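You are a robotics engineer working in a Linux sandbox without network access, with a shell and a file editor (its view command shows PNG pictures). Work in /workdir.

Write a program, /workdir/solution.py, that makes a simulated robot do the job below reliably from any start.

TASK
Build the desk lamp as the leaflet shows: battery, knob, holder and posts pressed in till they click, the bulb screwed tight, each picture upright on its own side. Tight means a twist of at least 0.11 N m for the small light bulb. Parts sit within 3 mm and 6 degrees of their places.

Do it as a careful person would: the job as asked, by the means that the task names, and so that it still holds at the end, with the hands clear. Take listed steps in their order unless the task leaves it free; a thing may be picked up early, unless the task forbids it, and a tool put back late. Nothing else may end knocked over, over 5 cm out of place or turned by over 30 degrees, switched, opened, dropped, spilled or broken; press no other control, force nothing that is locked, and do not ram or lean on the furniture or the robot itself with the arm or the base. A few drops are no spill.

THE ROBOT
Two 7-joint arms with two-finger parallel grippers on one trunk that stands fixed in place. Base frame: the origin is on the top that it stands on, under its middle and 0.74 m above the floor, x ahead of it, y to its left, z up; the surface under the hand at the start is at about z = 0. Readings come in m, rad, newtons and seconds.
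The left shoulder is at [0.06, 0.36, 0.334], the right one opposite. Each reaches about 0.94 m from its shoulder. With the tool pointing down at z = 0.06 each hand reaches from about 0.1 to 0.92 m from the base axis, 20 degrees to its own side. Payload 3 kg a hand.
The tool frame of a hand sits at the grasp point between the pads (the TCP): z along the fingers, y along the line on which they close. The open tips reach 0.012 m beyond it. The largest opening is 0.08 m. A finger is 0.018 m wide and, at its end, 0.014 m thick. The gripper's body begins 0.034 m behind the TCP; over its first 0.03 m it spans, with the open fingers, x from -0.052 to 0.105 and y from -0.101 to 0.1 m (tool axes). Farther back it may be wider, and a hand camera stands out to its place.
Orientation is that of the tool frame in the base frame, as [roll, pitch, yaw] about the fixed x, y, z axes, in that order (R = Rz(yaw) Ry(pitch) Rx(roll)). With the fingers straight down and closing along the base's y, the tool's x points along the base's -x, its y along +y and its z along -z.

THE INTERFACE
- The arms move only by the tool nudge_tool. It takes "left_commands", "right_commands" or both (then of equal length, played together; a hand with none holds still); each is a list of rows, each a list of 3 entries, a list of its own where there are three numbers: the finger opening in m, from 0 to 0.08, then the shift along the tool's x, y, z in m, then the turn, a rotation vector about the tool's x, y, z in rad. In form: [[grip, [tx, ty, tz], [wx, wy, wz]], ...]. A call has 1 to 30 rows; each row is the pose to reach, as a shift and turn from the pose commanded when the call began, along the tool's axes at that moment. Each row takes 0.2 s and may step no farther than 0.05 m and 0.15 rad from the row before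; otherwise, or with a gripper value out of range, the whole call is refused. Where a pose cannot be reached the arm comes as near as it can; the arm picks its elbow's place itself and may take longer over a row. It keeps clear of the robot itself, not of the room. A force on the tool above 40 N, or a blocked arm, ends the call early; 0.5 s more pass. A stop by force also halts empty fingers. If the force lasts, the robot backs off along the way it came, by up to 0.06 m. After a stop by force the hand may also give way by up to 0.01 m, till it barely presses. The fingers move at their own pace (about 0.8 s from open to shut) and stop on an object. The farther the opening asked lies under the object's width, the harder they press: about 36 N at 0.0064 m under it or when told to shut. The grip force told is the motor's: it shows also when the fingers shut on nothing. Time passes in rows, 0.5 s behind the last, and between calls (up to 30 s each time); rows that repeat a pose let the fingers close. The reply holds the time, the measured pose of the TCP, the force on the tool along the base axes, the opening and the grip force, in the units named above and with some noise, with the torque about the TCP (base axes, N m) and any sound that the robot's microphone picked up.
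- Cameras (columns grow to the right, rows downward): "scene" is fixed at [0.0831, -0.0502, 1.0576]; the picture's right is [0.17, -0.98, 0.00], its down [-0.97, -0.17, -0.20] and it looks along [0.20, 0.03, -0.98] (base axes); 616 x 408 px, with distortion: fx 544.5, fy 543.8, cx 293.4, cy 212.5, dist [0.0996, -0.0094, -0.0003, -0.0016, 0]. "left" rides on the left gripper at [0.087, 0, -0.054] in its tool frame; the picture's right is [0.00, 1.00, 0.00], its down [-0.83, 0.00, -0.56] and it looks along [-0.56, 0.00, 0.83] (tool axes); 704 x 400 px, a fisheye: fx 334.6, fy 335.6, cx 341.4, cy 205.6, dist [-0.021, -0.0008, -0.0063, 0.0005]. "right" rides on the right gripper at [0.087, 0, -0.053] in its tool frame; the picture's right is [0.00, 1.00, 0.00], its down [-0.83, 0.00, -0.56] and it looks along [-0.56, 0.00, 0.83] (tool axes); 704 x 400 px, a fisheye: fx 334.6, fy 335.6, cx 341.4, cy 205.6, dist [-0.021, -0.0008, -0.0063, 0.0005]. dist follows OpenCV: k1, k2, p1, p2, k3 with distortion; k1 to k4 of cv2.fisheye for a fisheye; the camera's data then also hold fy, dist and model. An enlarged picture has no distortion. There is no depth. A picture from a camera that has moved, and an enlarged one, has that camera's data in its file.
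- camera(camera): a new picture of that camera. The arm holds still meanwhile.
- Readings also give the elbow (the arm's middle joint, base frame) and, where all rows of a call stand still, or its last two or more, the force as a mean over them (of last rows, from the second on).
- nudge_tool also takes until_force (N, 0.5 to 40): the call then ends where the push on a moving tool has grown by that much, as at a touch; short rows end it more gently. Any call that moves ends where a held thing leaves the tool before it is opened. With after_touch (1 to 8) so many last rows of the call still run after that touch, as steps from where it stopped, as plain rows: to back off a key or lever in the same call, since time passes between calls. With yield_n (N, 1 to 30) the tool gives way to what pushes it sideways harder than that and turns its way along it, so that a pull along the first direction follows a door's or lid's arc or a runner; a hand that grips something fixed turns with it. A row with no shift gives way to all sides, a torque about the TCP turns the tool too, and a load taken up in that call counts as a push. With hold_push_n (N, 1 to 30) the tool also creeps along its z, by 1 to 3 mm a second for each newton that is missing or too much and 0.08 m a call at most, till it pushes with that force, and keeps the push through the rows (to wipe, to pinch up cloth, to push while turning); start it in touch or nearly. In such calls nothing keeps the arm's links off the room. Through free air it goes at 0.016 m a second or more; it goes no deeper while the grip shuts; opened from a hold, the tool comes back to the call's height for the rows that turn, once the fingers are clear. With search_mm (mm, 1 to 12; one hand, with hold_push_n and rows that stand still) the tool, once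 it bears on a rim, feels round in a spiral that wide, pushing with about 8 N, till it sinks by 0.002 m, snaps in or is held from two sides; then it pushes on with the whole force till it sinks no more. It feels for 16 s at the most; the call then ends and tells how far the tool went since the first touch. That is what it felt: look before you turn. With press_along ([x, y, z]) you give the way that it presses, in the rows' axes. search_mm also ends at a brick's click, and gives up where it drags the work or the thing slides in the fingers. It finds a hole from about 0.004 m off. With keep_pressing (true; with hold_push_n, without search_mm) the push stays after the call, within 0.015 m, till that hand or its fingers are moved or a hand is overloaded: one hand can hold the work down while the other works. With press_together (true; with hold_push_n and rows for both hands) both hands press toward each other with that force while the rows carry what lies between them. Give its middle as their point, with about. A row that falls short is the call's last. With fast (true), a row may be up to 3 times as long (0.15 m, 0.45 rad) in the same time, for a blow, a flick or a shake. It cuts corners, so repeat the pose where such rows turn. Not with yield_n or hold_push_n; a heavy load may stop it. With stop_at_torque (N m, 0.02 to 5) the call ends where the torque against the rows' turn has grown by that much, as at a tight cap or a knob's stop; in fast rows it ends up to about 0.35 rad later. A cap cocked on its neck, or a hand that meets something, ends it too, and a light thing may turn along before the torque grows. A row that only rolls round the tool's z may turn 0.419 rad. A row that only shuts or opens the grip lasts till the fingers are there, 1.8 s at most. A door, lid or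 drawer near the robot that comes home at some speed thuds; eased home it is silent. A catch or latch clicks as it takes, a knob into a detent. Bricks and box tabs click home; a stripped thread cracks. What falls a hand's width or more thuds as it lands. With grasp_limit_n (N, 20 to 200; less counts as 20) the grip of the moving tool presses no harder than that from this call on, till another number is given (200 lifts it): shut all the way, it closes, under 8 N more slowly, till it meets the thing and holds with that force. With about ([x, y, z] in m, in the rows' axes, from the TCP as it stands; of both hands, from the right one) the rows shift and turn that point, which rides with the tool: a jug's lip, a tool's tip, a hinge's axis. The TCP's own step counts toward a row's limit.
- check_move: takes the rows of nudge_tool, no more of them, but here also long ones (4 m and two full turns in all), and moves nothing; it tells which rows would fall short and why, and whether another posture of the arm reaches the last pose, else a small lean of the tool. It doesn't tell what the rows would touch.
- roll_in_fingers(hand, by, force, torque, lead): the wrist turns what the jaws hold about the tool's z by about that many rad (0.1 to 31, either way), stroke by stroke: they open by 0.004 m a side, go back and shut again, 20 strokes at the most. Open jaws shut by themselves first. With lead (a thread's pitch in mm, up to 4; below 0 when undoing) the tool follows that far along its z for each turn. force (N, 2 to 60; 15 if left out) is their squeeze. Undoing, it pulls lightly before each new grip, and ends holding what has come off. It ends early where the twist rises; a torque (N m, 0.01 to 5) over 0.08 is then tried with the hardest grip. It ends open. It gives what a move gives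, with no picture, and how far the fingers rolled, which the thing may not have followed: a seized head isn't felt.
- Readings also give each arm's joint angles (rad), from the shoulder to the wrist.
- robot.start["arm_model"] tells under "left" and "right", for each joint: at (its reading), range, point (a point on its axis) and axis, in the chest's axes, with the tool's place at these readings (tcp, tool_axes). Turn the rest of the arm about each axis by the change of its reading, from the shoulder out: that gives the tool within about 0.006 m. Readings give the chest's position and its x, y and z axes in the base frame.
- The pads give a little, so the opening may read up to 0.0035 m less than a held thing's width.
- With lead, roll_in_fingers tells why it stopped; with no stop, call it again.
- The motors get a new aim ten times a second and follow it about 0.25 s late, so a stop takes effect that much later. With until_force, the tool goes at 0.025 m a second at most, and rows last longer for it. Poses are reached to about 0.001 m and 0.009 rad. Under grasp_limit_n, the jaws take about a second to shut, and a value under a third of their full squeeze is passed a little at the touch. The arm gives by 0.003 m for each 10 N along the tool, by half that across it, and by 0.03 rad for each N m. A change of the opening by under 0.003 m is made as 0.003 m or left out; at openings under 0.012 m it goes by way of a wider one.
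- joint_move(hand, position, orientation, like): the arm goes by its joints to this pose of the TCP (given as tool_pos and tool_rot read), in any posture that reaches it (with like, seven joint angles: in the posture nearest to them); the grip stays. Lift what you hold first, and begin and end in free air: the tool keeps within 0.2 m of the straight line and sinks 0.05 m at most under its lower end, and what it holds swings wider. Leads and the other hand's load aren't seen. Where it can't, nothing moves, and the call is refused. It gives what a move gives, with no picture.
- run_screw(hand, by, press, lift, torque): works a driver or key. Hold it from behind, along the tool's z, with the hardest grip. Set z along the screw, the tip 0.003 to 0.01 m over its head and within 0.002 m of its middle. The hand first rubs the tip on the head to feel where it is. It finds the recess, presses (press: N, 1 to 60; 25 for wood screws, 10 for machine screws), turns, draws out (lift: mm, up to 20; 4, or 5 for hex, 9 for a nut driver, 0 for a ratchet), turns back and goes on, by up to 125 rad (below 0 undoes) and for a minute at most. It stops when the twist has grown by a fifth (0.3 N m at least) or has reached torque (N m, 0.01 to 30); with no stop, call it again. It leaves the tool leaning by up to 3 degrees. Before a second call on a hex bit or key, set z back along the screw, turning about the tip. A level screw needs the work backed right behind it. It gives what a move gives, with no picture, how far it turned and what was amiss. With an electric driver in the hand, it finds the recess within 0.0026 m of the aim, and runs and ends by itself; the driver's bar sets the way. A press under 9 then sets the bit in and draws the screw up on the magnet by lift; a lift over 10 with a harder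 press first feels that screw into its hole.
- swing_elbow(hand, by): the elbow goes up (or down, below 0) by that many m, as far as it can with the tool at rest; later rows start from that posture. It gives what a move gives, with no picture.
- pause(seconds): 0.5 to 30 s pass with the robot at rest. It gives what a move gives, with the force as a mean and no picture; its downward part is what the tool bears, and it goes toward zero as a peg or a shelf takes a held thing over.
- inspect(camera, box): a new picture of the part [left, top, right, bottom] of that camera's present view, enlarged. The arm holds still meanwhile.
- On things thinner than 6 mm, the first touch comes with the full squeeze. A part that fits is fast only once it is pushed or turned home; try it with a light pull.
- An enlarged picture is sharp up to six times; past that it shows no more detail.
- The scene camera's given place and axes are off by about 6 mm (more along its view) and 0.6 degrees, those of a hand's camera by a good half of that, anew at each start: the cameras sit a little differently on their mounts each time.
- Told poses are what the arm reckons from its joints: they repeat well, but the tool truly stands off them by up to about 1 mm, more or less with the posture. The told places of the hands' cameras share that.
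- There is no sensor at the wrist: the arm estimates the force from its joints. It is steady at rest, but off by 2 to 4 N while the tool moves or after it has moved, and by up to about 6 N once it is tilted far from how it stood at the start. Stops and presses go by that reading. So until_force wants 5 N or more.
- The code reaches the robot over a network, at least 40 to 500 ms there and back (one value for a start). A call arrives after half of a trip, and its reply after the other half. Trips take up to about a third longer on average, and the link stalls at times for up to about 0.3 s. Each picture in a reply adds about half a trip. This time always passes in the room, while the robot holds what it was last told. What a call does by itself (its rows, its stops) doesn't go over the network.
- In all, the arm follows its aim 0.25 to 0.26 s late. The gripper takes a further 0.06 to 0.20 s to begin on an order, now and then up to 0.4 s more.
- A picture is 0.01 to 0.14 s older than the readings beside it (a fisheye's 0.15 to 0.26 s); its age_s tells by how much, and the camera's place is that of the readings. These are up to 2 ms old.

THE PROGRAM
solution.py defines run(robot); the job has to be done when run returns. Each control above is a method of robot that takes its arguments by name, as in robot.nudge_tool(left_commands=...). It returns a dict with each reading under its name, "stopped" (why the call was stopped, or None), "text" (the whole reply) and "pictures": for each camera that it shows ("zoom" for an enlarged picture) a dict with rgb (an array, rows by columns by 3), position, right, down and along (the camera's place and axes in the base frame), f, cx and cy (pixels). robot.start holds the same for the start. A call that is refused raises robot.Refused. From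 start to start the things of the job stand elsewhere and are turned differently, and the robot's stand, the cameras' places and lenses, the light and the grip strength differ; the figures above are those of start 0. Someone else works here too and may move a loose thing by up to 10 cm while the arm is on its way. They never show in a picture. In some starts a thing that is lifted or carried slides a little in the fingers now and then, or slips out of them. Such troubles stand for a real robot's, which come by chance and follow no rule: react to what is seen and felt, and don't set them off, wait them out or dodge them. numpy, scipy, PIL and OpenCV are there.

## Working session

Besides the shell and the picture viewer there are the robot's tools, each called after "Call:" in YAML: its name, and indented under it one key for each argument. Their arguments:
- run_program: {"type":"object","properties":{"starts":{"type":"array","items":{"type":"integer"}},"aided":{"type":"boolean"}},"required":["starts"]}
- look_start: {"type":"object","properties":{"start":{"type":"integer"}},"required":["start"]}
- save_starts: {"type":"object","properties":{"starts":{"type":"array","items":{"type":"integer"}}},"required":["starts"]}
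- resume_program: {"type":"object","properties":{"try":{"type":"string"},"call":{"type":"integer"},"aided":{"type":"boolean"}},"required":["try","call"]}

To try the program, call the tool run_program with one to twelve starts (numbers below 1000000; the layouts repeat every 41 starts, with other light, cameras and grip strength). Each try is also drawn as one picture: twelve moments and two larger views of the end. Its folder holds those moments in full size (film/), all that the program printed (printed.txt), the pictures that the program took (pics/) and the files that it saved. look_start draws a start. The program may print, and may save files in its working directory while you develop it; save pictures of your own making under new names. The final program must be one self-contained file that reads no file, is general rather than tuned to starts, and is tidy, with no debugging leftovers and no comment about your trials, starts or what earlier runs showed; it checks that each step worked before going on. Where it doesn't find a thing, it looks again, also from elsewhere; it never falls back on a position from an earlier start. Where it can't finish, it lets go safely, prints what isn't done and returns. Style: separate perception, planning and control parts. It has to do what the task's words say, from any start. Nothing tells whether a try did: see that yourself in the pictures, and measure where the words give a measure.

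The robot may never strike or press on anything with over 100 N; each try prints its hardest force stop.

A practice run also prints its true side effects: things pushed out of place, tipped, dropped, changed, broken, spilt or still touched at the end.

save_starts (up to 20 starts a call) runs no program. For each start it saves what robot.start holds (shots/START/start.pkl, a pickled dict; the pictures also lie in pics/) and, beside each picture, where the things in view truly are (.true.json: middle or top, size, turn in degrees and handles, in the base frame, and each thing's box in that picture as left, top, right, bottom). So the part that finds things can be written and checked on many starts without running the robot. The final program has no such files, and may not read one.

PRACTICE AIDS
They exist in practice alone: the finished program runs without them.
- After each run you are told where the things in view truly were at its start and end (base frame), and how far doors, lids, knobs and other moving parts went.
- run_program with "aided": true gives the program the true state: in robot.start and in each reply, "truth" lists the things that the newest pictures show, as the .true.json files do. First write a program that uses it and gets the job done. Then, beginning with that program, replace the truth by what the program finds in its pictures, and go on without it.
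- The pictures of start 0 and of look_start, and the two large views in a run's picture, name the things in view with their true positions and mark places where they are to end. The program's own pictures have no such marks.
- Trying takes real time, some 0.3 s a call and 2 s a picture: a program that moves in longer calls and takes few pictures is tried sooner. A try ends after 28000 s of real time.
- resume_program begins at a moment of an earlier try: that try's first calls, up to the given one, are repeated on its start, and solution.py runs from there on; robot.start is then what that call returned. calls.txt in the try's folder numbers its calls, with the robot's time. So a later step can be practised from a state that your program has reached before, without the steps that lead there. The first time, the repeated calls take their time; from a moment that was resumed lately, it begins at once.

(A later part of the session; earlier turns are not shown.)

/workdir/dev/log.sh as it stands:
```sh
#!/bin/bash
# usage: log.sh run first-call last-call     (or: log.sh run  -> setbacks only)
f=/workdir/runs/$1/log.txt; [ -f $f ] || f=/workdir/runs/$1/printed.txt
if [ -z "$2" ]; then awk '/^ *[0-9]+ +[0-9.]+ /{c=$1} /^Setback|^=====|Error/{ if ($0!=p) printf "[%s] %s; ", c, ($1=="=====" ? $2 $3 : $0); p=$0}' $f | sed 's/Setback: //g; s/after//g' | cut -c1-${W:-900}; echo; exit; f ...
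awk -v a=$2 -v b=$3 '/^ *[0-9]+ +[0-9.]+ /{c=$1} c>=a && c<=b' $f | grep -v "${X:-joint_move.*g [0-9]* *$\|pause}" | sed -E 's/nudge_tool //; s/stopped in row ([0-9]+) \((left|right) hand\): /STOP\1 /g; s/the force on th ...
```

Call:
run_program:
  starts: [0,9,12,13,14,15,16,17,18,19]
  aided: true

```text
start 0: the program ran to its end; ended at 2016 s after 1208 calls; force stops 0; side effects: none; picture: runs/028_start0/film.png
truly, at the start (base frame, m): lamp base middle [0.305, 0.003, 0.018], turned 52.0 degrees; green tree panel middle [0.414, 0.423, 0.059], turned -86.0 degrees; blue rocket panel middle [0.427, 0.259, 0.059], turned -86.0 degrees; yellow star panel middle [0.433, 0.178, 0.059], turned -86.0 degrees; red heart panel middle [0.418, 0.341, 0.059], turned -86.0 degrees; lamp roof middle [0.231, 0.255, 0.012], turned 115.0 degrees; corner post middle [0.356, -0.197, 0.072], turned -97.0 degrees; corner post middle [0.349, -0.249, 0.072], turned -97.0 degrees; corner post middle [0.343, -0.3, 0.072], turned -97.0 degrees; corner post middle [0.337, -0.352, 0.072], turned -97.0 degrees; bulb holder middle [0.471, 0.008, 0.014], turned 163.0 degrees; small light bulb middle [0.495, -0.146, 0.014], turned -75.0 degrees; lamp battery middle [0.079, -0.183, 0.009], turned 120.0 degrees; dimmer knob middle [0.419, -0.277, 0.009], turned -51.0 degrees; lamp leaflet middle [0.652, -0.013, 0.133], turned -90.0 degrees; lamp parts stand middle [0.311, -0.27, 0.009], turned -97.0 degrees
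truly, at the end (base frame, m): lamp base middle [0.304, 0.001, 0.018], turned 48.0 degrees; green tree panel middle [0.252, 0.048, 0.075], turned -132.0 degrees; blue rocket panel middle [0.255, -0.008, 0.075], turned 138.0 degrees; yellow star panel middle [0.308, 0.05, 0.075], turned 138.0 degrees; red heart panel middle [0.31, -0.006, 0.075], turned -132.0 degrees; lamp roof middle [0.281, 0.021, 0.142], turned 137.0 degrees; corner post middle [0.225, 0.019, 0.074], turned -132.0 degrees; corner post middle [0.279, 0.078, 0.074], turned -132.0 degrees; corner post middle [0.284, -0.035, 0.074], turned -132.0 degrees; corner post middle [0.338, 0.024, 0.074], turned -43.0 degrees; bulb holder middle [0.281, 0.021, 0.028], turned -136.0 degrees; small light bulb middle [0.281, 0.021, 0.061], turned 141.0 degrees; lamp battery middle [0.329, -0.056, 0.033], turned 48.0 degrees; dimmer knob middle [0.371, -0.012, 0.033], turned 174.0 degrees
The lamp is built.

start 9: the program ran to its end; ended at 1494 s after 794 calls; force stops 2, the hardest at 40 N; side effects: none; picture: runs/028_start9/film.png
truly, at the start (base frame, m): lamp base middle [0.17, 0.018, 0.018], turned -72.0 degrees; green tree panel middle [0.387, 0.518, 0.059], turned -77.0 degrees; blue rocket panel middle [0.423, 0.358, 0.059], turned -77.0 degrees; yellow star panel middle [0.441, 0.278, 0.059], turned -77.0 degrees; red heart panel middle [0.402, 0.437, 0.059], turned -77.0 degrees; lamp roof middle [0.261, 0.28, 0.012], turned -173.0 degrees; corner post middle [0.52, 0.025, 0.072], turned -100.0 degrees; corner post middle [0.51, -0.027, 0.072], turned -100.0 degrees; corner post middle [0.501, -0.078, 0.072], turned -100.0 degrees; corner post middle [0.492, -0.129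, 0.072], turned -100.0 degrees; bulb holder middle [0.375, 0.105, 0.014], turned -135.0 degrees; small light bulb middle [0.415, -0.201, 0.014], turned 22.0 degrees; lamp battery middle [0.507, -0.293, 0.009], turned 163.0 degrees; dimmer knob middle [0.306, -0.208, 0.009], turned 149.0 degrees; lamp leaflet middle [0.671, 0.081, 0.133], turned -91.0 degrees; panel stand middle [0.412, 0.398, 0.01], turned -77.0 degrees
truly, at the end (base frame, m): lamp base middle [0.195, -0.077, 0.018], turned -76.0 degrees; green tree panel middle [0.263, -0.06, 0.075], turned -76.0 degrees; blue rocket panel middle [0.214, -0.031, 0.075], turned 14.0 degrees; yellow star panel middle [0.234, -0.109, 0.075], turned 14.0 degrees; red heart panel middle [0.186, -0.08, 0.075], turned -75.0 degrees; lamp roof middle [0.224, -0.07, 0.142], turned -165.0 degrees; corner post middle [0.253, -0.021, 0.074], turned 14.0 degrees; corner post middle [0.273, -0.099, 0.074], turned 15.0 degrees; corner post middle [0.175, -0.041, 0.074], turned -166.0 degrees; corner post middle [0.195, -0.119, 0.074], turned 104.0 degrees; bulb holder middle [0.224, -0.07, 0.028], turned 101.0 degrees; small light bulb middle [0.224, -0.07, 0.062], turned 143.0 degrees; lamp battery middle [0.133, -0.068, 0.029], turned -75.0 degrees; dimmer knob middle [0.148, -0.127, 0.033], turned 131.0 degrees
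The lamp is built.

start 12: the program ran to its end; ended at 1333 s after 817 calls; force stops 0; side effects: none; picture: runs/028_start12/film.png
truly, at the start (base frame, m): lamp base middle [0.357, 0.023, 0.018], turned -89.0 degrees; green tree panel middle [0.397, 0.411, 0.059], turned -71.0 degrees; blue rocket panel middle [0.45, 0.256, 0.059], turned -71.0 degrees; yellow star panel middle [0.476, 0.178, 0.059], turned -71.0 degrees; red heart panel middle [0.421, 0.333, 0.059], turned -71.0 degrees; lamp roof middle [0.112, 0.18, 0.012], turned -89.0 degrees; corner post middle [0.313, -0.138, 0.072], turned -83.0 degrees; corner post middle [0.32, -0.19, 0.072], turned -83.0 degrees; corner post middle [0.327, -0.241, 0.072], turned -83.0 degrees; corner post middle [0.333, -0.293, 0.072], turned -83.0 degrees; bulb holder middle [0.493, -0.157, 0.014], turned -25.0 degrees; small light bulb middle [0.508, -0.03, 0.014], turned -29.0 degrees; lamp battery middle [0.204, 0.085, 0.009], turned 10.0 degrees; dimmer knob middle [0.222, 0.017, 0.009], turned 151.0 degrees; lamp leaflet middle [0.667, 0.0, 0.133], turned -90.0 degrees; panel stand middle [0.435, 0.294, 0.01], turned -71.0 degrees
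truly, at the end (base frame, m): lamp base middle [0.35, 0.027, 0.018], turned -94.0 degrees; green tree panel middle [0.42, 0.022, 0.075], turned -94.0 degrees; blue rocket panel middle [0.383, 0.065, 0.075], turned 176.0 degrees; yellow star panel middle [0.377, -0.015, 0.075], turned 176.0 degrees; red heart panel middle [0.341, 0.028, 0.075], turned -94.0 degrees; lamp roof middle [0.381, 0.025, 0.142], turned -4.0 degrees; corner post middle [0.423, 0.062, 0.074], turned -94.0 degrees; corner post middle [0.417, -0.018, 0.074], turned 176.0 degrees; corner post middle [0.343, 0.068, 0.074], turned -94.0 degrees; corner post middle [0.338, -0.012, 0.074], turned -4.0 degrees; bulb holder middle [0.38, 0.025, 0.028], turned -98.0 degrees; small light bulb middle [0.38, 0.025, 0.061], turned -148.0 degrees; lamp battery middle [0.294, 0.056, 0.029], turned -94.0 degrees; dimmer knob middle [0.29, -0.004, 0.033], turned 28.0 degrees
The lamp is built.

start 13: the program ran to its end; ended at 1251 s after 808 calls; force stops 0; side effects: none; picture: runs/028_start13/film.png
truly, at the start (base frame, m): lamp base middle [0.404, 0.0, 0.018], turned 89.0 degrees; green tree panel middle [0.465, 0.384, 0.059], turned -97.0 degrees; blue rocket panel middle [0.444, 0.221, 0.059], turned -97.0 degrees; yellow star panel middle [0.434, 0.14, 0.059], turned -97.0 degrees; red heart panel middle [0.452, 0.303, 0.059], turned -97.0 degrees; lamp roof middle [0.106, 0.188, 0.012], turned 152.0 degrees; corner post middle [0.399, -0.138, 0.072], turned -64.0 degrees; corner post middle [0.421, -0.185, 0.072], turned -64.0 degrees; corner post middle [0.444, -0.232, 0.072], turned -64.0 degrees; corner post middle [0.467, -0.278, 0.072], turned -64.0 degrees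; bulb holder middle [0.17, 0.029, 0.014], turned 40.0 degrees; small light bulb middle [0.4, -0.398, 0.014], turned -142.0 degrees; lamp battery middle [0.159, -0.134, 0.009], turned 95.0 degrees; dimmer knob middle [0.221, -0.303, 0.009], turned -113.0 degrees; panel stand middle [0.448, 0.262, 0.01], turned -97.0 degrees; lamp parts stand middle [0.401, -0.223, 0.009], turned -64.0 degrees
truly, at the end (base frame, m): lamp base middle [0.402, 0.0, 0.018], turned 87.0 degrees; green tree panel middle [0.332, 0.004, 0.075], turned -93.0 degrees; blue rocket panel middle [0.37, -0.038, 0.075], turned 177.0 degrees; yellow star panel middle [0.374, 0.041, 0.075], turned 177.0 degrees; red heart panel middle [0.412, -0.001, 0.075], turned -93.0 degrees; lamp roof middle [0.372, 0.002, 0.142], turned -94.0 degrees; corner post middle [0.33, -0.036, 0.074], turned -93.0 degrees; corner post middle [0.334, 0.044, 0.074], turned -93.0 degrees; corner post middle [0.409, -0.04, 0.074], turned 87.0 degrees; corner post middle [0.414, 0.04, 0.074], turned -3.0 degrees; bulb holder middle [0.372, 0.002, 0.028], turned 83.0 degrees; small light bulb middle [0.372, 0.002, 0.062], turned -134.0 degrees; lamp battery middle [0.458, -0.028, 0.029], turned 87.0 degrees; dimmer knob middle [0.462, 0.033, 0.033], turned -27.0 degrees
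The lamp is built.

start 14: the program ran to its end; ended at 2952 s after 1706 calls; force stops 0; side effects: none; picture: runs/028_start14/film.png
truly, at the start (base frame, m): lamp base middle [0.336, 0.065, 0.018], turned -90.0 degrees; green tree panel middle [0.312, 0.432, 0.059], turned -75.0 degrees; blue rocket panel middle [0.354, 0.274, 0.059], turned -75.0 degrees; yellow star panel middle [0.374, 0.194, 0.059], turned -75.0 degrees; red heart panel middle [0.33, 0.352, 0.059], turned -75.0 degrees; lamp roof middle [0.151, 0.213, 0.012], turned -142.0 degrees; corner post middle [0.338, -0.105, 0.072], turned -79.0 degrees; corner post middle [0.348, -0.156, 0.072], turned -79.0 degrees; corner post middle [0.358, -0.207, 0.072], turned -79.0 degrees; corner post middle [0.367, -0.258, 0.072], turned -79.0 degrees; bulb holder middle [0.338, -0.043, 0.014], turned 16.0 degrees; small light bulb middle [0.182, 0.036, 0.014], turned 69.0 degrees; lamp battery middle [0.163, -0.141, 0.009], turned -132.0 degrees; dimmer knob middle [0.085, -0.094, 0.009], turned -78.0 degrees; lamp parts stand middle [0.319, -0.188, 0.009], turned -79.0 degrees; lamp leaflet middle [0.594, 0.012, 0.133], turned -98.0 degrees
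truly, at the end (base frame, m): lamp base middle [0.338, 0.067, 0.018], turned -93.0 degrees; green tree panel middle [0.408, 0.063, 0.075], turned 88.0 degrees; blue rocket panel middle [0.37, 0.105, 0.075], turned -3.0 degrees; yellow star panel middle [0.365, 0.025, 0.075], turned 177.0 degrees; red heart panel middle [0.327, 0.067, 0.075], turned -93.0 degrees; lamp roof middle [0.368, 0.065, 0.142], turned -93.0 degrees; corner post middle [0.409, 0.103, 0.074], turned -3.0 degrees; corner post middle [0.405, 0.023, 0.074], turned -2.0 degrees; corner post middle [0.33, 0.107, 0.074], turned 178.0 degrees; corner post middle [0.326, 0.027, 0.074], turned -3.0 degrees; bulb holder middle [0.368, 0.065, 0.028], turned 84.0 degrees; lamp battery middle [0.281, 0.094, 0.029], turned -93.0 degrees; dimmer knob middle [0.278, 0.034, 0.033], turned -122.0 degrees
The lamp is built.

start 15: the program ran to its end; ended at 1302 s after 806 calls; force stops 1, the hardest at 40 N; side effects: none; picture: runs/028_start15/film.png
truly, at the start (base frame, m): lamp base middle [0.346, 0.1, 0.018], turned -90.0 degrees; green tree panel middle [0.384, 0.507, 0.059], turned -67.0 degrees; blue rocket panel middle [0.448, 0.356, 0.059], turned -67.0 degrees; yellow star panel middle [0.481, 0.281, 0.059], turned -67.0 degrees; red heart panel middle [0.413, 0.431, 0.059], turned -67.0 degrees; lamp roof middle [0.17, 0.233, 0.012], turned 18.0 degrees; corner post middle [0.406, -0.12, 0.072], turned -88.0 degrees; corner post middle [0.408, -0.172, 0.072], turned -88.0 degrees; corner post middle [0.41, -0.224, 0.072], turned -88.0 degrees; corner post middle [0.413, -0.276, 0.072], turned -88.0 degrees; bulb holder middle [0.182, -0.045, 0.014], turned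 -145.0 degrees; small light bulb middle [0.492, 0.095, 0.014], turned 25.0 degrees; lamp battery middle [0.415, -0.022, 0.009], turned 126.0 degrees; dimmer knob middle [0.316, -0.004, 0.009], turned -50.0 degrees; lamp leaflet middle [0.646, 0.084, 0.133], turned -88.0 degrees; lamp parts stand middle [0.374, -0.2, 0.009], turned -88.0 degrees
truly, at the end (base frame, m): lamp base middle [0.344, 0.099, 0.018], turned -93.0 degrees; green tree panel middle [0.414, 0.095, 0.075], turned -93.0 degrees; blue rocket panel middle [0.376, 0.137, 0.075], turned -3.0 degrees; yellow star panel middle [0.372, 0.057, 0.075], turned 177.0 degrees; red heart panel middle [0.335, 0.099, 0.075], turned -93.0 degrees; lamp roof middle [0.374, 0.098, 0.142], turned 177.0 degrees; corner post middle [0.416, 0.135, 0.074], turned -3.0 degrees; corner post middle [0.412, 0.055, 0.074], turned -93.0 degrees; corner post middle [0.336, 0.139, 0.074], turned 177.0 degrees; corner post middle [0.332, 0.059, 0.074], turned 177.0 degrees; small light bulb middle [0.374, 0.097, 0.061], turned 80.0 degrees; lamp battery middle [0.287, 0.126, 0.029], turned -93.0 degrees; dimmer knob middle [0.284, 0.066, 0.033], turned -24.0 degrees
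The lamp is built.

start 16: the program ran to its end; ended at 1254 s after 816 calls; force stops 0; side effects: none; picture: runs/028_start16/film.png
truly, at the start (base frame, m): lamp base middle [0.388, 0.007, 0.018], turned 64.0 degrees; green tree panel middle [0.429, 0.424, 0.059], turned -84.0 degrees; blue rocket panel middle [0.447, 0.261, 0.059], turned -84.0 degrees; yellow star panel middle [0.456, 0.179, 0.059], turned -84.0 degrees; red heart panel middle [0.435, 0.342, 0.059], turned -84.0 degrees; lamp roof middle [0.312, 0.261, 0.012], turned -176.0 degrees; corner post middle [0.459, -0.145, 0.072], turned -94.0 degrees; corner post middle [0.455, -0.197, 0.072], turned -94.0 degrees; corner post middle [0.452, -0.249, 0.072], turned -94.0 degrees; corner post middle [0.449, -0.301, 0.072], turned -94.0 degrees; bulb holder middle [0.21, -0.02, 0.014], turned 96.0 degrees; small light bulb middle [0.307, -0.332, 0.014], turned -75.0 degrees; lamp battery middle [0.236, -0.108, 0.009], turned 82.0 degrees; dimmer knob middle [0.251, 0.136, 0.009], turned -48.0 degrees; lamp leaflet middle [0.653, 0.099, 0.133], turned -93.0 degrees; lamp parts stand middle [0.419, -0.221, 0.009], turned -94.0 degrees
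truly, at the end (base frame, m): lamp base middle [0.387, 0.007, 0.018], turned 63.0 degrees; green tree panel middle [0.324, 0.039, 0.075], turned -118.0 degrees; blue rocket panel middle [0.342, -0.014, 0.075], turned 153.0 degrees; yellow star panel middle [0.379, 0.057, 0.075], turned 153.0 degrees; red heart panel middle [0.396, 0.002, 0.075], turned -117.0 degrees; lamp roof middle [0.36, 0.021, 0.142], turned -27.0 degrees; corner post middle [0.306, 0.004, 0.074], turned 153.0 degrees; corner post middle [0.343, 0.075, 0.074], turned 153.0 degrees; corner post middle [0.378, -0.033, 0.074], turned 153.0 degrees; corner post middle [0.414, 0.039, 0.074], turned -117.0 degrees; small light bulb middle [0.36, 0.021, 0.061], turned -160.0 degrees; lamp battery middle [0.428, -0.041, 0.029], turned 63.0 degrees; dimmer knob middle [0.455, 0.013, 0.033], turned -47.0 degrees
The lamp is built.

start 17: the program ran to its end; ended at 1955 s after 1081 calls; force stops 0; side effects: lp roof is still touched; picture: runs/028_start17/film.png
truly, at the start (base frame, m): lamp base middle [0.369, 0.089, 0.018], turned 165.0 degrees; green tree panel middle [0.378, 0.496, 0.059], turned -77.0 degrees; blue rocket panel middle [0.415, 0.336, 0.059], turned -77.0 degrees; yellow star panel middle [0.434, 0.256, 0.059], turned -77.0 degrees; red heart panel middle [0.394, 0.415, 0.059], turned -77.0 degrees; lamp roof middle [0.184, 0.282, 0.012], turned 89.0 degrees; corner post middle [0.392, -0.062, 0.072], turned -95.0 degrees; corner post middle [0.387, -0.113, 0.072], turned -95.0 degrees; corner post middle [0.382, -0.165, 0.072], turned -95.0 degrees; corner post middle [0.377, -0.217, 0.072], turned -95.0 degrees; bulb holder middle [0.483, -0.056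, 0.014], turned -15.0 degrees; small light bulb middle [0.272, -0.322, 0.014], turned -78.0 degrees; lamp battery middle [0.129, -0.064, 0.009], turned -69.0 degrees; dimmer knob middle [0.124, 0.064, 0.009], turned 118.0 degrees; lamp leaflet middle [0.65, 0.207, 0.133], turned -88.0 degrees; panel stand middle [0.404, 0.376, 0.01], turned -77.0 degrees
truly, at the end (base frame, m): lamp base middle [0.373, 0.085, 0.018], turned 158.0 degrees; green tree panel middle [0.347, 0.02, 0.075], turned 159.0 degrees; blue rocket panel middle [0.399, 0.043, 0.075], turned -112.0 degrees; yellow star panel middle [0.325, 0.072, 0.075], turned -112.0 degrees; red heart panel middle [0.377, 0.095, 0.075], turned 158.0 degrees; lamp roof middle [0.186, 0.277, 0.106], turned 66.0 degrees; corner post middle [0.384, 0.005, 0.074], turned 159.0 degrees; corner post middle [0.31, 0.035, 0.074], turned -25.0 degrees; corner post middle [0.414, 0.08, 0.074], turned 159.0 degrees; corner post middle [0.34, 0.109, 0.074], turned -21.0 degrees; bulb holder middle [0.362, 0.057, 0.028], turned 155.0 degrees; small light bulb middle [0.362, 0.057, 0.061], turned 45.0 degrees; lamp battery middle [0.418, 0.13, 0.029], turned 158.0 degrees; dimmer knob middle [0.361, 0.153, 0.033], turned 54.0 degrees; panel stand middle [0.404, 0.376, 0.01], turned -77.0 degrees
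Stopped, because the roof couldn't be fitted. Not fitted: roof.

start 18: the program ran to its end; ended at 1298 s after 818 calls; force stops 1, the hardest at 40 N; side effects: none; picture: runs/028_start18/film.png
truly, at the start (base frame, m): lamp base middle [0.3, 0.084, 0.018], turned -93.0 degrees; green tree panel middle [0.383, 0.493, 0.059], turned -68.0 degrees; blue rocket panel middle [0.445, 0.341, 0.059], turned -68.0 degrees; yellow star panel middle [0.476, 0.265, 0.059], turned -68.0 degrees; red heart panel middle [0.412, 0.416, 0.059], turned -68.0 degrees; lamp roof middle [0.102, 0.178, 0.012], turned -78.0 degrees; corner post middle [0.445, -0.104, 0.072], turned -82.0 degrees; corner post middle [0.452, -0.155, 0.072], turned -82.0 degrees; corner post middle [0.459, -0.207, 0.072], turned -82.0 degrees; corner post middle [0.467, -0.258, 0.072], turned -82.0 degrees; bulb holder middle [0.293, -0.158, 0.014], turned 10.0 degrees; small light bulb middle [0.448, 0.004, 0.014], turned 45.0 degrees; lamp battery middle [0.13, 0.051, 0.009], turned 140.0 degrees; dimmer knob middle [0.382, -0.024, 0.009], turned -136.0 degrees; panel stand middle [0.428, 0.378, 0.01], turned -68.0 degrees; lamp leaflet middle [0.65, 0.028, 0.133], turned -90.0 degrees
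truly, at the end (base frame, m): lamp base middle [0.3, 0.085, 0.018], turned -94.0 degrees; green tree panel middle [0.371, 0.081, 0.075], turned -94.0 degrees; blue rocket panel middle [0.333, 0.124, 0.075], turned -4.0 degrees; yellow star panel middle [0.327, 0.044, 0.075], turned -4.0 degrees; red heart panel middle [0.29, 0.086, 0.075], turned -94.0 degrees; lamp roof middle [0.33, 0.084, 0.142], turned -4.0 degrees; corner post middle [0.373, 0.121, 0.074], turned -94.0 degrees; corner post middle [0.367, 0.041, 0.074], turned -94.0 degrees; corner post middle [0.293, 0.126, 0.074], turned 176.0 degrees; corner post middle [0.288, 0.046, 0.074], turned 86.0 degrees; small light bulb middle [0.33, 0.084, 0.061], turned -47.0 degrees; lamp battery middle [0.245, 0.114, 0.029], turned -94.0 degrees; dimmer knob middle [0.24, 0.053, 0.033], turned -21.0 degrees
The lamp is built.

start 19: the program ran to its end; ended at 645 s after 257 calls; force stops 0; side effects: none; picture: runs/028_start19/film.png
truly, at the start (base frame, m): lamp base middle [0.349, 0.017, 0.018], turned -79.0 degrees; green tree panel middle [0.376, 0.415, 0.059], turned -69.0 degrees; blue rocket panel middle [0.434, 0.262, 0.059], turned -69.0 degrees; yellow star panel middle [0.464, 0.186, 0.059], turned -69.0 degrees; red heart panel middle [0.403, 0.338, 0.059], turned -69.0 degrees; lamp roof middle [0.242, 0.291, 0.012], turned 8.0 degrees; corner post middle [0.416, -0.172, 0.072], turned -90.0 degrees; corner post middle [0.416, -0.224, 0.072], turned -90.0 degrees; corner post middle [0.416, -0.276, 0.072], turned -90.0 degrees; corner post middle [0.416, -0.328, 0.072], turned -90.0 degrees; bulb holder middle [0.252, -0.16, 0.014], turned 74.0 degrees; small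 light bulb middle [0.457, -0.322, 0.014], turned -154.0 degrees; lamp leaflet middle [0.632, -0.062, 0.133], turned -94.0 degrees; lamp parts stand middle [0.381, -0.25, 0.009], turned -90.0 degrees; panel stand middle [0.418, 0.3, 0.01], turned -69.0 degrees
truly, at the end (base frame, m): lamp base middle [0.346, 0.02, 0.018], turned -81.0 degrees; green tree panel middle [0.376, 0.415, 0.059], turned -69.0 degrees; blue rocket panel middle [0.434, 0.262, 0.059], turned -69.0 degrees; yellow star panel middle [0.464, 0.186, 0.059], turned -69.0 degrees; red heart panel middle [0.403, 0.338, 0.059], turned -69.0 degrees; lamp roof middle [0.242, 0.291, 0.012], turned 8.0 degrees; corner post middle [0.416, -0.172, 0.072], turned -90.0 degrees; corner post middle [0.416, -0.224, 0.072], turned -90.0 degrees; corner post middle [0.416, -0.276, 0.072], turned -90.0 degrees; corner post middle [0.416, -0.328, 0.072], turned -90.0 degrees; bulb holder middle [0.376, 0.025, 0.028], turned 95.0 degrees; small light bulb middle [0.457, -0.322, 0.014], turned -154.0 degrees; lamp battery middle [0.285, 0.035, 0.029], turned -80.0 degrees; dimmer knob middle [0.295, -0.025, 0.033], turned 10.0 degrees
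Stopped, because the bulb couldn't be fitted. Not fitted: bulb, post 1, post 2, post 3, post 4, tree, rocket, star, heart, roof.
```

```bash
cd /workdir/dev; for s in 0 9 12 13 14 15 16 17 18 19; do echo == $s; W=1500 ./log.sh 028_start$s; done
```

```text
== 0
[64] battery; [108] the battery didn't go in; [179] the battery stands proud; [186] the battery isn't where it was; [256] the battery stands proud; [265] the battery isn't where it was; [334] the battery stands proud; [344] the battery isn't where it was; [414] the battery stands proud; [424] the battery isn't where it was; [493] the battery stands proud; [511] the battery didn't come to lie between the fingers; [548] knob; [596] holder; [673] bulb; [829] post1; [874] post2; [912] post3; [952] post4; [992] tree; [1032] rocket; [1075] star; [1118] heart; [1159] roof; [1208] end; 

== 9
[64] battery; [125] knob; [168] holder; [240] bulb; [384] post1; [424] post2; [464] post3; [512] post4; [558] tree; [599] rocket; [658] star; [698] heart; [753] roof; [794] end; 

== 12
[66] battery; [110] knob; [151] holder; [242] bulb; [406] post1; [448] post2; [492] post3; [534] post4; [576] tree; [620] rocket; [657] star; [700] heart; [743] roof; [757] the roof or something else was in the fingers' way; [817] end; 

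== 13
[65] battery; [103] knob; [109] the left arm fell short; [156] holder; [221] bulb; [368] post1; [414] post2; [454] post3; [496] post4; [538] tree; [598] rocket; [651] star; [708] heart; [759] roof; [808] end; 

== 14
[63] battery; [105] knob; [147] holder; [210] bulb; [1311] post1; [1354] post2; [1399] post3; [1443] post4; [1483] tree; [1528] rocket; [1580] star; [1618] heart; [1665] roof; [1706] end; 

== 15
[62] battery; [104] the battery didn't go in; [134] knob; [178] holder; [255] bulb; [431] post1; [474] post2; [517] post3; [557] post4; [601] tree; [643] rocket; [680] star; [721] heart; [760] roof; [806] end; 

== 16
[65] battery; [109] knob; [156] holder; [254] bulb; [404] post1; [443] post2; [487] post3; [531] post4; [546] the post 4 slipped out of the fingers; [606] tree; [650] rocket; [693] star; [730] heart; [769] roof; [816] end; 

== 17
[63] battery; [102] knob; [179] holder; [285] bulb; [440] post1; [479] post2; [502] the post 2 met something over its seat; [546] post3; [583] post4; [627] tree; [671] rocket; [710] star; [753] heart; [798] roof; [826] the roof met something over its seat; [864] the roof didn't go in; [909] the base isn't where it was; [935] not found: base; [1073] the right hand met something on its way down; [1081] end; 

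== 18
[64] battery; [112] the battery didn't go in; [136] knob; [178] holder; [280] bulb; [431] post1; [472] post2; [510] post3; [550] post4; [590] tree; [632] rocket; [689] star; [728] heart; [769] roof; [818] end; 

== 19
[66] battery; [109] knob; [153] holder; [212] bulb; [212] there is no way on with the bulb; [257] end; 
```

```bash
cd /workdir/dev; W=200 ./log.sh 028_start0 78 186
```

```text
 79 156.6 pick left [78.2 -182.2 63. ] F [0.4 2. 0. ] Mz -0.24 w 47.6 g 36 rows 4 [-9.4 -0.14 -44.0 -0. -0. -0. ] 
 82 168.1 travel left [334.5 -53.2 79.8] F [0.1 1.6 3.4] Mz 0.23 w 47.6 g 36 rows 6 [28.71 -0.5 137.0 -0. 0. 0. ] {'uf': 10.0} 
 fit 11 (call 84) locate BASE match 0.79 moved [0.92 0.4 -0.1 -0.5 1.3 -1.2]
 fit 12 (call 85) gauge BATTERY match 0.63 moved [0.35 0.0 -0.2 -1.0 -10.9 5.3]
 86 171.8 line_up left [336. -51.8 62.6] F [-0.9 4.1 2.1] Mz 0.29 w 47.6 g 36 rows 1 [3.58 -1.8 16.8 -1.4 8.2 -6.6] {'uf': 8.0} 
 fit 13 (call 88) locate BASE match 0.76 moved [0.26 0.0 -0.0 -2.0 1.0 0.0]
 fit 14 (call 89) gauge BATTERY match 0.64 moved [0.04 -0.0 0.0 -0.3 -4. 5.1 ]
 90 175.1 line_up left [335.3 -50.6 54.5] F [-1.1 4. 3.3] Mz 0.27 w 47.6 g 36 rows 1 [1.36 -0.2 7.9 5.3 6.3 -4.7] {'uf': 8.0} 
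 92 177.1 home_in left [335.8 -52.3 54.4] F [-0.6 4.2 2.8] Mz 0.24 w 47.6 g 37 rows 1 [0.98 0.5 0.0 -1.4 1.3 -2.7] 
 93 178.8 home_in left [335.7 -52.3 48. ] F [-0.7 3.7 2.8] Mz 0.22 w 47.6 g 36 rows 5 [1.15 -0. 5.8 0. -0. 0. ] 
 95 181.6 home_in left [335.7 -52.1 48.4] F [-1.8 2.7 1.7] Mz 0.12 w 47.6 g 36 rows 5 [-0.31 -0.3 0.0 0. 0. 0. ] 
 97 184.5 home_in left [335.9 -51.6 48.4] F [-1.6 1.5 2.3] Mz 0.06 w 47.6 g 36 rows 5 [-0.19 -0.2 0.0 0. 0. 0. ] 
 99 187.4 lower left [335.5 -52. 46.5] F [-1.7 1.7 1.8] Mz 0.02 w 47.6 g 36 rows 6 [1.34 -0. 6.8 0. 0. 0. ] {'uf': 8.0} STOP6 force
 101 189.5 relax left [335.5 -52. 46.5] F [-1.6 1.9 1.5] Mz 0.03 w 47.6 g 36 rows 1 [0. 0. 0. 0. 0. 0.] 
 102 190.8 draw_back left [335.4 -52.7 46.7] F [0. 4.6 2.6] Mz 0.03 w 47.6 g 36 rows 3 [-0.04 2.4 0. 0. 0. 0. ] 
 103 192.9 insert left [335.4 -53.5 46.1] F [-1.5 2.6 3. ] Mz 0.08 w 47.6 g 36 rows 11 [2.94 0.0 14.9 0. 0. 0. ] {'uf': 19.2} STOP7 force
 105 195.0 relax left [333.8 -53.8 46.2] F [0.2 2. 1.2] Mz 0.11 w 47.6 g 36 rows 1 [-0.8 0.1 0.05 5.1 -7. -0.0] 
 fit 15 (call 107) gauge BATTERY match 0.66 moved [-0.45 -0.1 -0.5 -7.3 34.8 9.8]
 108 197.8 insert left [333.4 -52.6 57. ] F [-1.9 5.2 0.4] Mz 0.03 w 47.6 g 36 rows 1 [-2.22 -0.0 -11.4 -0. -0. -0. ] 
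Setback: the battery didn't go in
 fit 16 (call 111) locate BASE match 0.79 moved [-0.93 -0.5 -0.1 -0.3 1.5 -10.7]
 fit 17 (call 112) gauge BATTERY match 0.63 moved [0.04 -0.0 0.0 -6. -6.5 -2.0]
 113 202.8 line_up left [334. -53. 62.1] F [-0.5 1.6 2.6] Mz 0.14 w 47.6 g 36 rows 1 [3.6 1.24 18.7 7.1 6.8 8.3] {'uf': 8.0} 
 fit 18 (call 115) locate BASE match 0.74 moved [-0.17 0.0 -0.0 -1.9 1.9 1.1 ]
 fit 19 (call 116) gauge BATTERY match 0.64 moved [0.02 -0.0 0.0 -2.3 -2.0 3.1 ]
 117 206.0 line_up left [333.7 -52.8 54.3] F [0.4 3.6 1.7] Mz 0.24 w 47.6 g 35 rows 1 [1.42 0.2 7.9 4.5 0.4 -0.2] {'uf': 8.0} 
 119 208.0 home_in left [334.9 -52.5 53.8] F [1. 4.3 2.6] Mz 0.27 w 47.6 g 36 rows 1 [0.32 -0.3 0.1 4.5 0.4 -0.2] 
 120 209.7 home_in left [334.7 -53. 47.2] F [1.8 3.6 2.7] Mz 0.31 w 47.6 g 36 rows 5 [1.31 0.1 5.8 -0. 0. 0. ] 
 122 212.6 home_in left [333.8 -52.9 47.1] F [0.1 3.2 3.4] Mz 0.15 w 47.6 g 36 rows 5 [-0.38 0.2 0.0 -0. -0. 0. ] 
 124 215.4 lower left [333.4 -53.3 46.3] F [-0.4 2.6 3.8] Mz 0.07 w 47.6 g 36 rows 6 [1.52 0.1 6.8 -0. -0. 0. ] {'uf': 8.0} STOP5 force
 125 232.7 insert left [336.7 -52.2 43.6] F [0.7 11.1 11.8] Mz 0.05 w 47.6 g 36 rows 5 [0. -0. 0. -0. 0. -0.] {'hold_push_n': 12.0, 'search_mm': 2.5, 'press_along': [0.2182296230808693, 0.025948644209
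 127 234.8 relax left [337.1 -52.6 43.6] F [0.7 9.7 11.6] Mz 0.12 w 47.6 g 36 rows 1 [0. 0. 0. 0.44 0.0 1.9] 
 128 236.0 draw_back left [335.8 -55. 43.5] F [0.8 5.8 10.7] Mz 0.05 w 47.6 g 36 rows 3 [-0.06 2.4 -0.0 -0. -0. -0. ] 
 129 238.0 insert left [335.7 -54.6 43.6] F [1.4 3. 7.9] Mz 0.12 w 47.6 g 36 rows 9 [2.8 0.17 12.3 -0. -0. -0. ] {'uf': 19.2} STOP6 force
 131 240.0 relax left [335.3 -55. 43.9] F [2. 6.1 9.8] Mz 0.14 w 47.6 g 35 rows 1 [0.08 0.3 -0.1 11.7 -2.0 -5.8] 
 fit 20 (call 133) gauge BATTERY match 0.61 moved [-0.06 -0.0 -0.1 1.2 14.3 0.4]
 134 243.9 let_go left [335.3 -54.9 43.7] F [1.5 1.9 3.5] Mz 0.21 w 58.8 g 0 rows 1 [-0. 0. 0. -0. 0. -0.] 
 135 245.2 let_go left [334. -57.3 103. ] F [-0.3 2.5 0.6] Mz -0.02 w 58.8 g 0 rows 3 [-13.09 -1.0 -58.5 -0. 0. -0. ] 
 137 247.2 return_to left [334.9 -54.2 104.2] F [-2.1 2.8 1.1] Mz -0.10 w 58.8 g 0 rows 1 [-0.49 -2.8 -0.8 -9.8 0.2 9.7] 
 fit 21 (call 139) locate BASE match 0.77 moved [2.5 -0.74 -0.0 0.6 0.8 -17.7]
 140 249.6 press_home left [336.1 -46.3 90.2] F [0.3 2.7 2.5] Mz 0.26 w 58.8 g 0 rows 1 [-2.27 -6.8 14.4 -0.4 -0.0 -1.9] 
 141 251.1 press_home left [335.9 -45.3 90. ] F [0.1 2.7 1.3] Mz 0.18 w 0.0 g 27 rows 1 [0. 0. 0. -0. -0. -0.] 
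 143 254.6 press_home left [334.7 -45.6 58.6] F [-2.2 2.3 1.1] Mz 0.14 w 0.0 g 27 rows 2 [8.53 1.2 40.5 -0.4 -0.0 -1.9] {'uf': 8.0} STOP2 force
 144 256.3 draw_back left [332. -49.2 58.9] F [0.9 4.4 0.8] Mz 0.18 w 0.0 g 27 rows 5 [-0.09 4.8 -0.0 0. -0. 0. ] 
 146 259.9 press_home left [331.9 -49.9 56.9] F [-1.8 2.4 3. ] Mz 0.07 w 0.0 g 27 rows 8 [2.9 0.69 14. 0. -0. 0. ] {'uf': 32.0} STOP8 force
 147 260.9 press_home left [331.7 -49.5 105.9] F [-1.6 3.1 0.3] Mz -0.01 w 0.0 g 26 rows 2 [-10.67 -0.5 -48.8 0. -0. -0. ] 
 148 262.4 press_home left [331.7 -49.8 105.8] F [-1.1 3.5 1.5] Mz 0.00 w 40.0 g 0 rows 1 [-0. -0. 0. 0. -0. -0.] 
 fit 22 (call 150) locate BASE match 0.78 moved [0.2 -0.15 -0.1 -0.0 1.4 -0.5]
 fit 23 (call 151) confirm BATTERY match 0.42 moved [-0.12 0.6 2.9 -14.7 3.4 9.4 ]
 152 265.2 return_to left [336. -54.7 104.3] F [-1.8 4.6 3.1] Mz 0.02 w 40.0 g 0 rows 1 [6.53 1.6 0.6 0.2 2.0 0.9] 
 fit 24 (call 154) locate BASE match 0.79 moved [0.09 -0.0 -0.2 -0.0 1.2 -0.1]
 155 267.6 press_home left [334.9 -45.7 90.3] F [0.4 2.7 2.4] Mz 0.18 w 40.0 g 0 rows 1 [-2.75 -6.3 14.7 0.2 2.0 0.9] 
 156 268.9 press_home left [335.4 -46.1 90.6] F [0.6 2.3 2.3] Mz 0.13 w 0.0 g 28 rows 1 [0. 0. 0. -0. -0. -0.] 
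 158 272.5 press_home left [335. -45.7 56.5] F [1.7 3.9 4.3] Mz 0.29 w 0.0 g 28 rows 2 [8.95 0.3 41.1 0.2 2.0 0.9] {'uf': 8.0} STOP2 force
 159 274.2 draw_back left [332.2 -49.6 56.4] F [0.7 3.7 1.5] Mz 0.27 w 0.0 g 28 rows 5 [-0.11 4.8 -0.0 -0. -0. 0. ] 
 161 277.4 press_home left [332.4 -50. 56.3] F [-0.5 4. 5.6] Mz 0.16 w 0.0 g 28 rows 7 [2.74 0.2 13.6 -0. -0. 0. ] {'uf': 32.0} STOP7 force
 162 278.5 press_home left [332.1 -49.6 105.3] F [0.5 2.4 0.2] Mz 0.12 w 0.0 g 28 rows 2 [-10.67 -0.2 -48.8 0. 0. -0. ] 
 163 279.8 press_home left [332.1 -49.6 105.5] F [0.5 2.5 0.3] Mz 0.12 w 40.0 g 0 rows 1 [-0. 0. -0. 0. 0. -0.] 
 fit 25 (call 165) locate BASE match 0.81 moved [-0.15 -0.2 -0.2 -1.7 1.4 1.5]
 fit 26 (call 166) confirm BATTERY match 0.40 moved [-0.15 -0.0 2.6 1.2 4.1 6.2]
 167 282.6 return_to left [335.8 -54.7 103.7] F [-0.3 2.8 1.8] Mz 0.18 w 40.0 g 0 rows 1 [6.28 1.9 0.4 10.1 -5.0 -3.8] 
 fit 27 (call 169) locate BASE match 0.79 moved [-0.04 0.1 0.0 -0.8 1.3 0.2]
 170 285.1 press_home left [334.8 -46.3 90.7] F [-0.8 0.5 1.9] Mz 0.16 w 40.0 g 0 rows 1 [-2.94 -6.5 14.1 3.5 1.9 -1.9] 
 171 286.4 press_home left [334.8 -46.4 90.8] F [-0.8 0.3 2. ] Mz 0.15 w 0.0 g 28 rows 1 [-0. 0. 0. -0. -0. 0.] 
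 173 290.0 press_home left [335.7 -45.6 56.3] F [-1.2 3.2 3.9] Mz 0.34 w 0.0 g 28 rows 2 [8.86 0.0 41.0 -4.2 -4.0 -0.9 ] {'uf': 8.0} STOP2 force
 174 291.7 draw_back left [332.6 -48.8 56.2] F [-1.4 3.9 1.5] Mz 0.26 w 0.0 g 28 rows 5 [-0.09 4.8 -0.0 -0. -0. -0. ] 
 176 295.1 press_home left [332.9 -49.1 56.3] F [0.4 4.6 4.6] Mz 0.29 w 0.0 g 28 rows 8 [3.36 0.6 13.5 -2. 2. -0.0] {'uf': 32.0} STOP8 force
 177 296.1 press_home left [331.6 -49. 105.4] F [0.3 0.4 2.7] Mz -0.02 w 0.0 g 28 rows 2 [-10.81 -0.6 -48.8 -0. 0. -0. ] 
 178 297.4 press_home left [331.8 -49.1 105.5] F [0.3 0.5 3. ] Mz -0.03 w 40.0 g 0 rows 1 [0. 0. 0. -0. 0. -0.] 
 fit 28 (call 180) locate BASE match 0.80 moved [0.21 -0.0 -0.1 -1.2 1.1 0.2]
 fit 29 (call 181) confirm BATTERY match 0.38 moved [-0.19 0.0 2.6 0.3 5.2 6.6]
Setback: the battery stands proud
 182 301.4 travel left [331.5 -50.1 206. ] F [0.1 1.9 1.2] Mz 0.08 w 40.0 g 0 rows 4 [-21.63 -1.3 -97.6 -0. 0. -0. ] 
 184 309.0 travel left [335.6 -55.4 97.1] F [-2.1 3.8 3.4] Mz 0.06 w 40.0 g 0 rows 4 [0.17 0.0 100. 0. 0. 0. ] {'uf': 10.0} 
 185 310.5 pick left [335.5 -55.3 97.1] F [-2.2 3.6 3.4] Mz 0.06 w 60.1 g 0 rows 1 [0. 0. 0. 0. 0. 0.] 
 fit 30 (call 187) locate BATTERY match 0.27 moved [-0.25 -0.2 0.0 -0.1 -0.0 -2.5]
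Setback: the battery isn't where it was
```

```bash
cd /workdir/dev; cat p2_kit.py; cat tv.py; python3 tv.py 028_start0 "battery,base" 80 186 | head -60
```

```text
# ======================================================================================
# The kit. The base's frame has x toward the knob's side and y toward the back.
# ======================================================================================

DECK = 20.0
LAMP_AXIS_Y = 30.0
POST_HOLES = [(x, LAMP_AXIS_Y + y) for y in (40, -40) for x in (-40, 40)]
CLIP_X, SHAFT_X, CONTROLS_Y = -25.0, 36.0, -58.0
STAND_PLACES = [(x, 35.0, 18.0) for x in (-78, -26, 26, 78)]
RACK_PLACES = [(x, 0.0, 4.0) for x in (-123, -41, 41, 123)]
QUADRANTS = [(s, t) for s in (-1, 1) for t in (-1, 1)]


def clip_walls():
    ends = [box((s * 25, s * 27.5), 32.8, (DECK, 29)) for s in (-1, 1)]
    sides = [box((s * 12, s * 25), (t * 13.9, t * 16.4), (DECK, 29)) for s, t in QUADRANTS]
    return [wall + (CLIP_X, CONTROLS_Y, 0) for wall in ends + sides]


def post_pieces(at=(0, 0, 0)):
    prongs = [np.vstack([box((2 * s, 8 * s), (2 * t, 8 * t), (0, 106)), box((3 * s, 8 * s), (3 * t, 8 * t), (106, 110))])
              for s, t in QUADRANTS]
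    return [*[Solid(prong + at, DARK) for prong in prongs], Solid(box(8, 8, (0, 110)) + at, DARK, traced=False),
            Solid(lathe((3, 110), (3, 117.8), (1.8, 119)) + at, DARK)]


def peg(width):
    return np.vstack([square(width, 0), square(width, -9.6), square(width - 2.8, -11)])


def panel_shape(colour, *half):
    """A panel whose picture is given by the right half of its outline, from the bottom up."""
    rim = np.array([(x, -1.5, z) for x, z in half] + [(-x, -1.5, z) for x, z in half[-2:0:-1]])
    return Shape(Solid(np.vstack([box(71, 3, (3, 109)), box(67, 3, (0, 3))]), WOOD),
                 Mark(rim, colour, traced=False), Mark(rim * (-1, -1, 1), colour, traced=False))


BASE = Shape(
    Solid(box(120, 180, (2.3, DECK)), WOOD),
    *[Mark(square(10.8, DECK, x, y)) for x, y in POST_HOLES], Mark(square(14.8, DECK, 0, LAMP_AXIS_Y)),
    *[Solid(wall, DARK) for wall in clip_walls()],
    Solid(lathe((8, DECK), (8, 24), x=SHAFT_X, y=CONTROLS_Y)),
    Solid(lathe((3, 24), (3, 34), (2, 35), x=SHAFT_X, y=CONTROLS_Y)),
    bulk=[box(120, 180, (0, DECK)), *clip_walls(), box(7, 7, (DECK, 35)) + (SHAFT_X, CONTROLS_Y, 0)])
BATTERY = Shape(
    Solid(rounded(box((-24.25, 20.75), 26.5, (0, 17)), 1.5), BLUE),
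    Mark(square(1, 0) * (11.5, 24.5, 0) + (14, 0, 17), WHITE),
    Solid(box((20.75, 24.25), 20, (5, 12)), traced=False))
KNOB = Shape(Solid(lathe((11.8, 0), (11.8, 15), (10.5, 16.5)), RED), Mark(ring(3.3, 0)[::-1], ANY))
HOLDER = Shape(Solid(lathe((14, 0), (14, 26)), WHITE), Solid(peg(14), WHITE), Mark(ring(7.3, 26), ANY))
BULB = Shape(
    Solid(lathe(*[(17.5 * math.cos(a), 43.5 + 17.5 * math.sin(a)) for a in np.linspace(-0.35, 1.5, 13)], (9.4, 24)), WHITE),
    Solid(lathe((8.4, 17.4), (12.4, 34)), WHITE), Solid(lathe((3.7, 0), (6.7, 3), (6.7, 18))),
    bulk=[box(35, 35, (28, 61)), box(22, 22, (17, 28)), box(14, 14, (0, 17))])
POST = Shape(*post_pieces(), Solid(peg(10), DARK))
PANELS = {
    "tree": panel_shape(GREEN, (0, 17), (5, 17), (5, 27), (26, 27), (11, 49), (20, 49), (7, 69), (14, 69), (0, 91)),
    "rocket": panel_shape(BLUE, (0, 28), (9, 28), (24, 19), (24, 34), (14, 47), (14, 65), (9, 81), (0, 91)),
    "star": panel_shape(YELLOW, (0, 40), (17, 30), (13, 50), (27, 62), (9, 64), (0, 82)),
    "heart": panel_shape(RED, (0, 26), (10, 40), (20, 51), (26, 62), (24, 74), (16, 80), (7, 79), (0, 68))}
ROOF = Shape(
    Solid(box(108, 108, (0, 6)), WOOD),
    *[Mark(ring(3.8, 6, 40 * s, 40 * t), ANY) for s, t in QUADRANTS],
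    *[Mark(ring(5, 6, 12 * (s + t), 12 * (s - t)), ANY) for s, t in QUADRANTS],
    Solid(lathe((9, 6), (9, 23), (8, 24)), DARK), bulk=[box(108, 108, (0, 6)), box(18, 18, (6, 24))])

STAND = Shape(Solid(box(200, 110, (0, 18)), WOOD), *[Mark(square(16, 18, x, -30)) for x in (-52, 52)])
FULL_STAND = Shape(*STAND.pieces, *[Solid(box(16, 16, (0, 110)) + at, DARK) for at in STAND_PLACES], kind=STAND)
RACK = Shape(Solid(box(332, 60, (0, 20)), WOOD))
FULL_RACK = Shape(*RACK.pieces, *[Solid(box(71, 3, (16, 109)) + at, traced=False) for at in RACK_PLACES], kind=RACK)
LEAFLET = Shape(Solid(box(420, (0, 300), (-3, 0)), WHITE), bulk=[box(420, (-6, 300), (-170, 0))])
LEAFLET_FOOT = Shape(Solid(box(420, (0, 70), (-3, 0)), WHITE))
FINGER = Shape(Solid(box(19, (0, 15), (-8.5, 12))),
               Solid([(x, y, z) for x in (-10, 10) for y, z in ((9, -8), (15, 12), (19, -8), (30, -34), (19, -34))]))
PALM = Shape(Solid(box(48, 208, (-150, -34))), Solid(box((-52, 115), 48, (-95, -40))))


def stances(shape, turns, *tilts, period=2 * math.pi):
    """The ways in which a shape may rest on the table: each tilt, turned in steps about the vertical."""
    rests = [shift(z=-apply(tilt, shape.points)[:, 2].min()) @ tilt for tilt in tilts or [np.eye(4)]]
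    return [turn(z=period * k / turns) @ rest for rest in rests for k in range(turns)]


ON_SIDE, ON_HEAD = turn(y=math.pi / 2), turn(x=math.pi)
STANCES = {
    BASE: stances(BASE, 60), STAND: stances(STAND, 60), RACK: stances(RACK, 45, period=math.pi),
    LEAFLET_FOOT: [turn(z=a - math.pi / 2) @ shift(z=0.006) @ turn(x=math.pi / 3) for a in np.linspace(-0.4, 0.4, 21)],
    BATTERY: stances(BATTERY, 24), KNOB: stances(KNOB, 1), HOLDER: stances(HOLDER, 24, ON_SIDE),
    BULB: stances(BULB, 24, turn(y=1.31)), ROOF: stances(ROOF, 15, period=math.pi / 2)}
# How each part may lie after a fall.
TUMBLES = {
    BATTERY: stances(BATTERY, 24, *[turn(x=k * math.pi / 2) for k in range(4)]),
    KNOB: STANCES[KNOB] + stances(KNOB, 1, ON_HEAD) + stances(KNOB, 16, ON_SIDE),
    HOLDER: STANCES[HOLDER] + stances(HOLDER, 3, ON_HEAD, period=math.pi / 2),
    BULB: STANCES[BULB], ROOF: STANCES[ROOF], POST: stances(POST, 48, ON_SIDE),
    **{shape: stances(shape, 48, turn(x=math.pi / 2)) for shape in PANELS.values()}}
# usage: tv.py run name first last  -> true poses of the things whose name holds `name`
import sys; from tr import truths
run,names,a,b=sys.argv[1],sys.argv[2].split(','),int(sys.argv[3]),int(sys.argv[4]); last={}
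for call,tr in truths(run):
    if a<=call<=b:
        for name in names:
            s=' '.join('%s y%d t%d'%(str([round(c*1e3) for c in t['centre']]).replace(' ',''),t['yaw'],t.get('tilt',0)) for t in tr if name in t['name'])
            if s and s!=last.get(name): print(call,name[:5],s,end='; '); last[name]=s
print()
80 batte [253,-99,67] y85 t17; 80 base [305,3,18] y52 t0; 81 batte [334,-53,210] y52 t0; 82 batte [335,-53,71] y52 t0; 83 batte [335,-53,70] y52 t0; 86 batte [336,-52,53] y53 t1; 90 batte [336,-51,45] y53 t1; 91 batte [336,-51,46] y53 t1; 92 batte [336,-52,45] y53 t1; 93 batte [336,-52,39] y53 t1; 98 batte [336,-52,40] y53 t1; 99 batte [336,-52,37] y53 t1; 102 batte [336,-53,38] y53 t1; 103 batte [336,-53,38] y53 t3; 103 base [305,2,18] y52 t0; 104 batte [335,-53,38] y53 t3; 105 batte [334,-54,38] y53 t2; 105 base [305,2,18] y51 t0; 108 batte [334,-53,48] y53 t2; 108 base [304,2,18] y51 t0; 109 batte [335,-53,73] y53 t1; 110 batte [335,-52,72] y53 t1; 113 batte [334,-53,54] y52 t1; 114 batte [335,-53,53] y52 t1; 117 batte [334,-53,46] y52 t1; 118 batte [334,-53,45] y52 t1; 119 batte [335,-52,45] y52 t1; 120 batte [335,-53,39] y52 t1; 122 batte [334,-53,39] y52 t1; 124 batte [334,-53,38] y52 t1; 124 base [304,2,18] y52 t0; 125 batte [337,-52,35] y52 t1; 125 base [307,4,18] y51 t0; 128 batte [336,-55,35] y51 t1; 128 base [307,1,18] y51 t0; 131 batte [335,-55,35] y52 t1; 134 batte [334,-53,37] y50 t21; 143 batte [335,-54,33] y51 t18; 158 batte [335,-54,33] y50 t21; 173 batte [335,-54,33] y51 t21; 
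```

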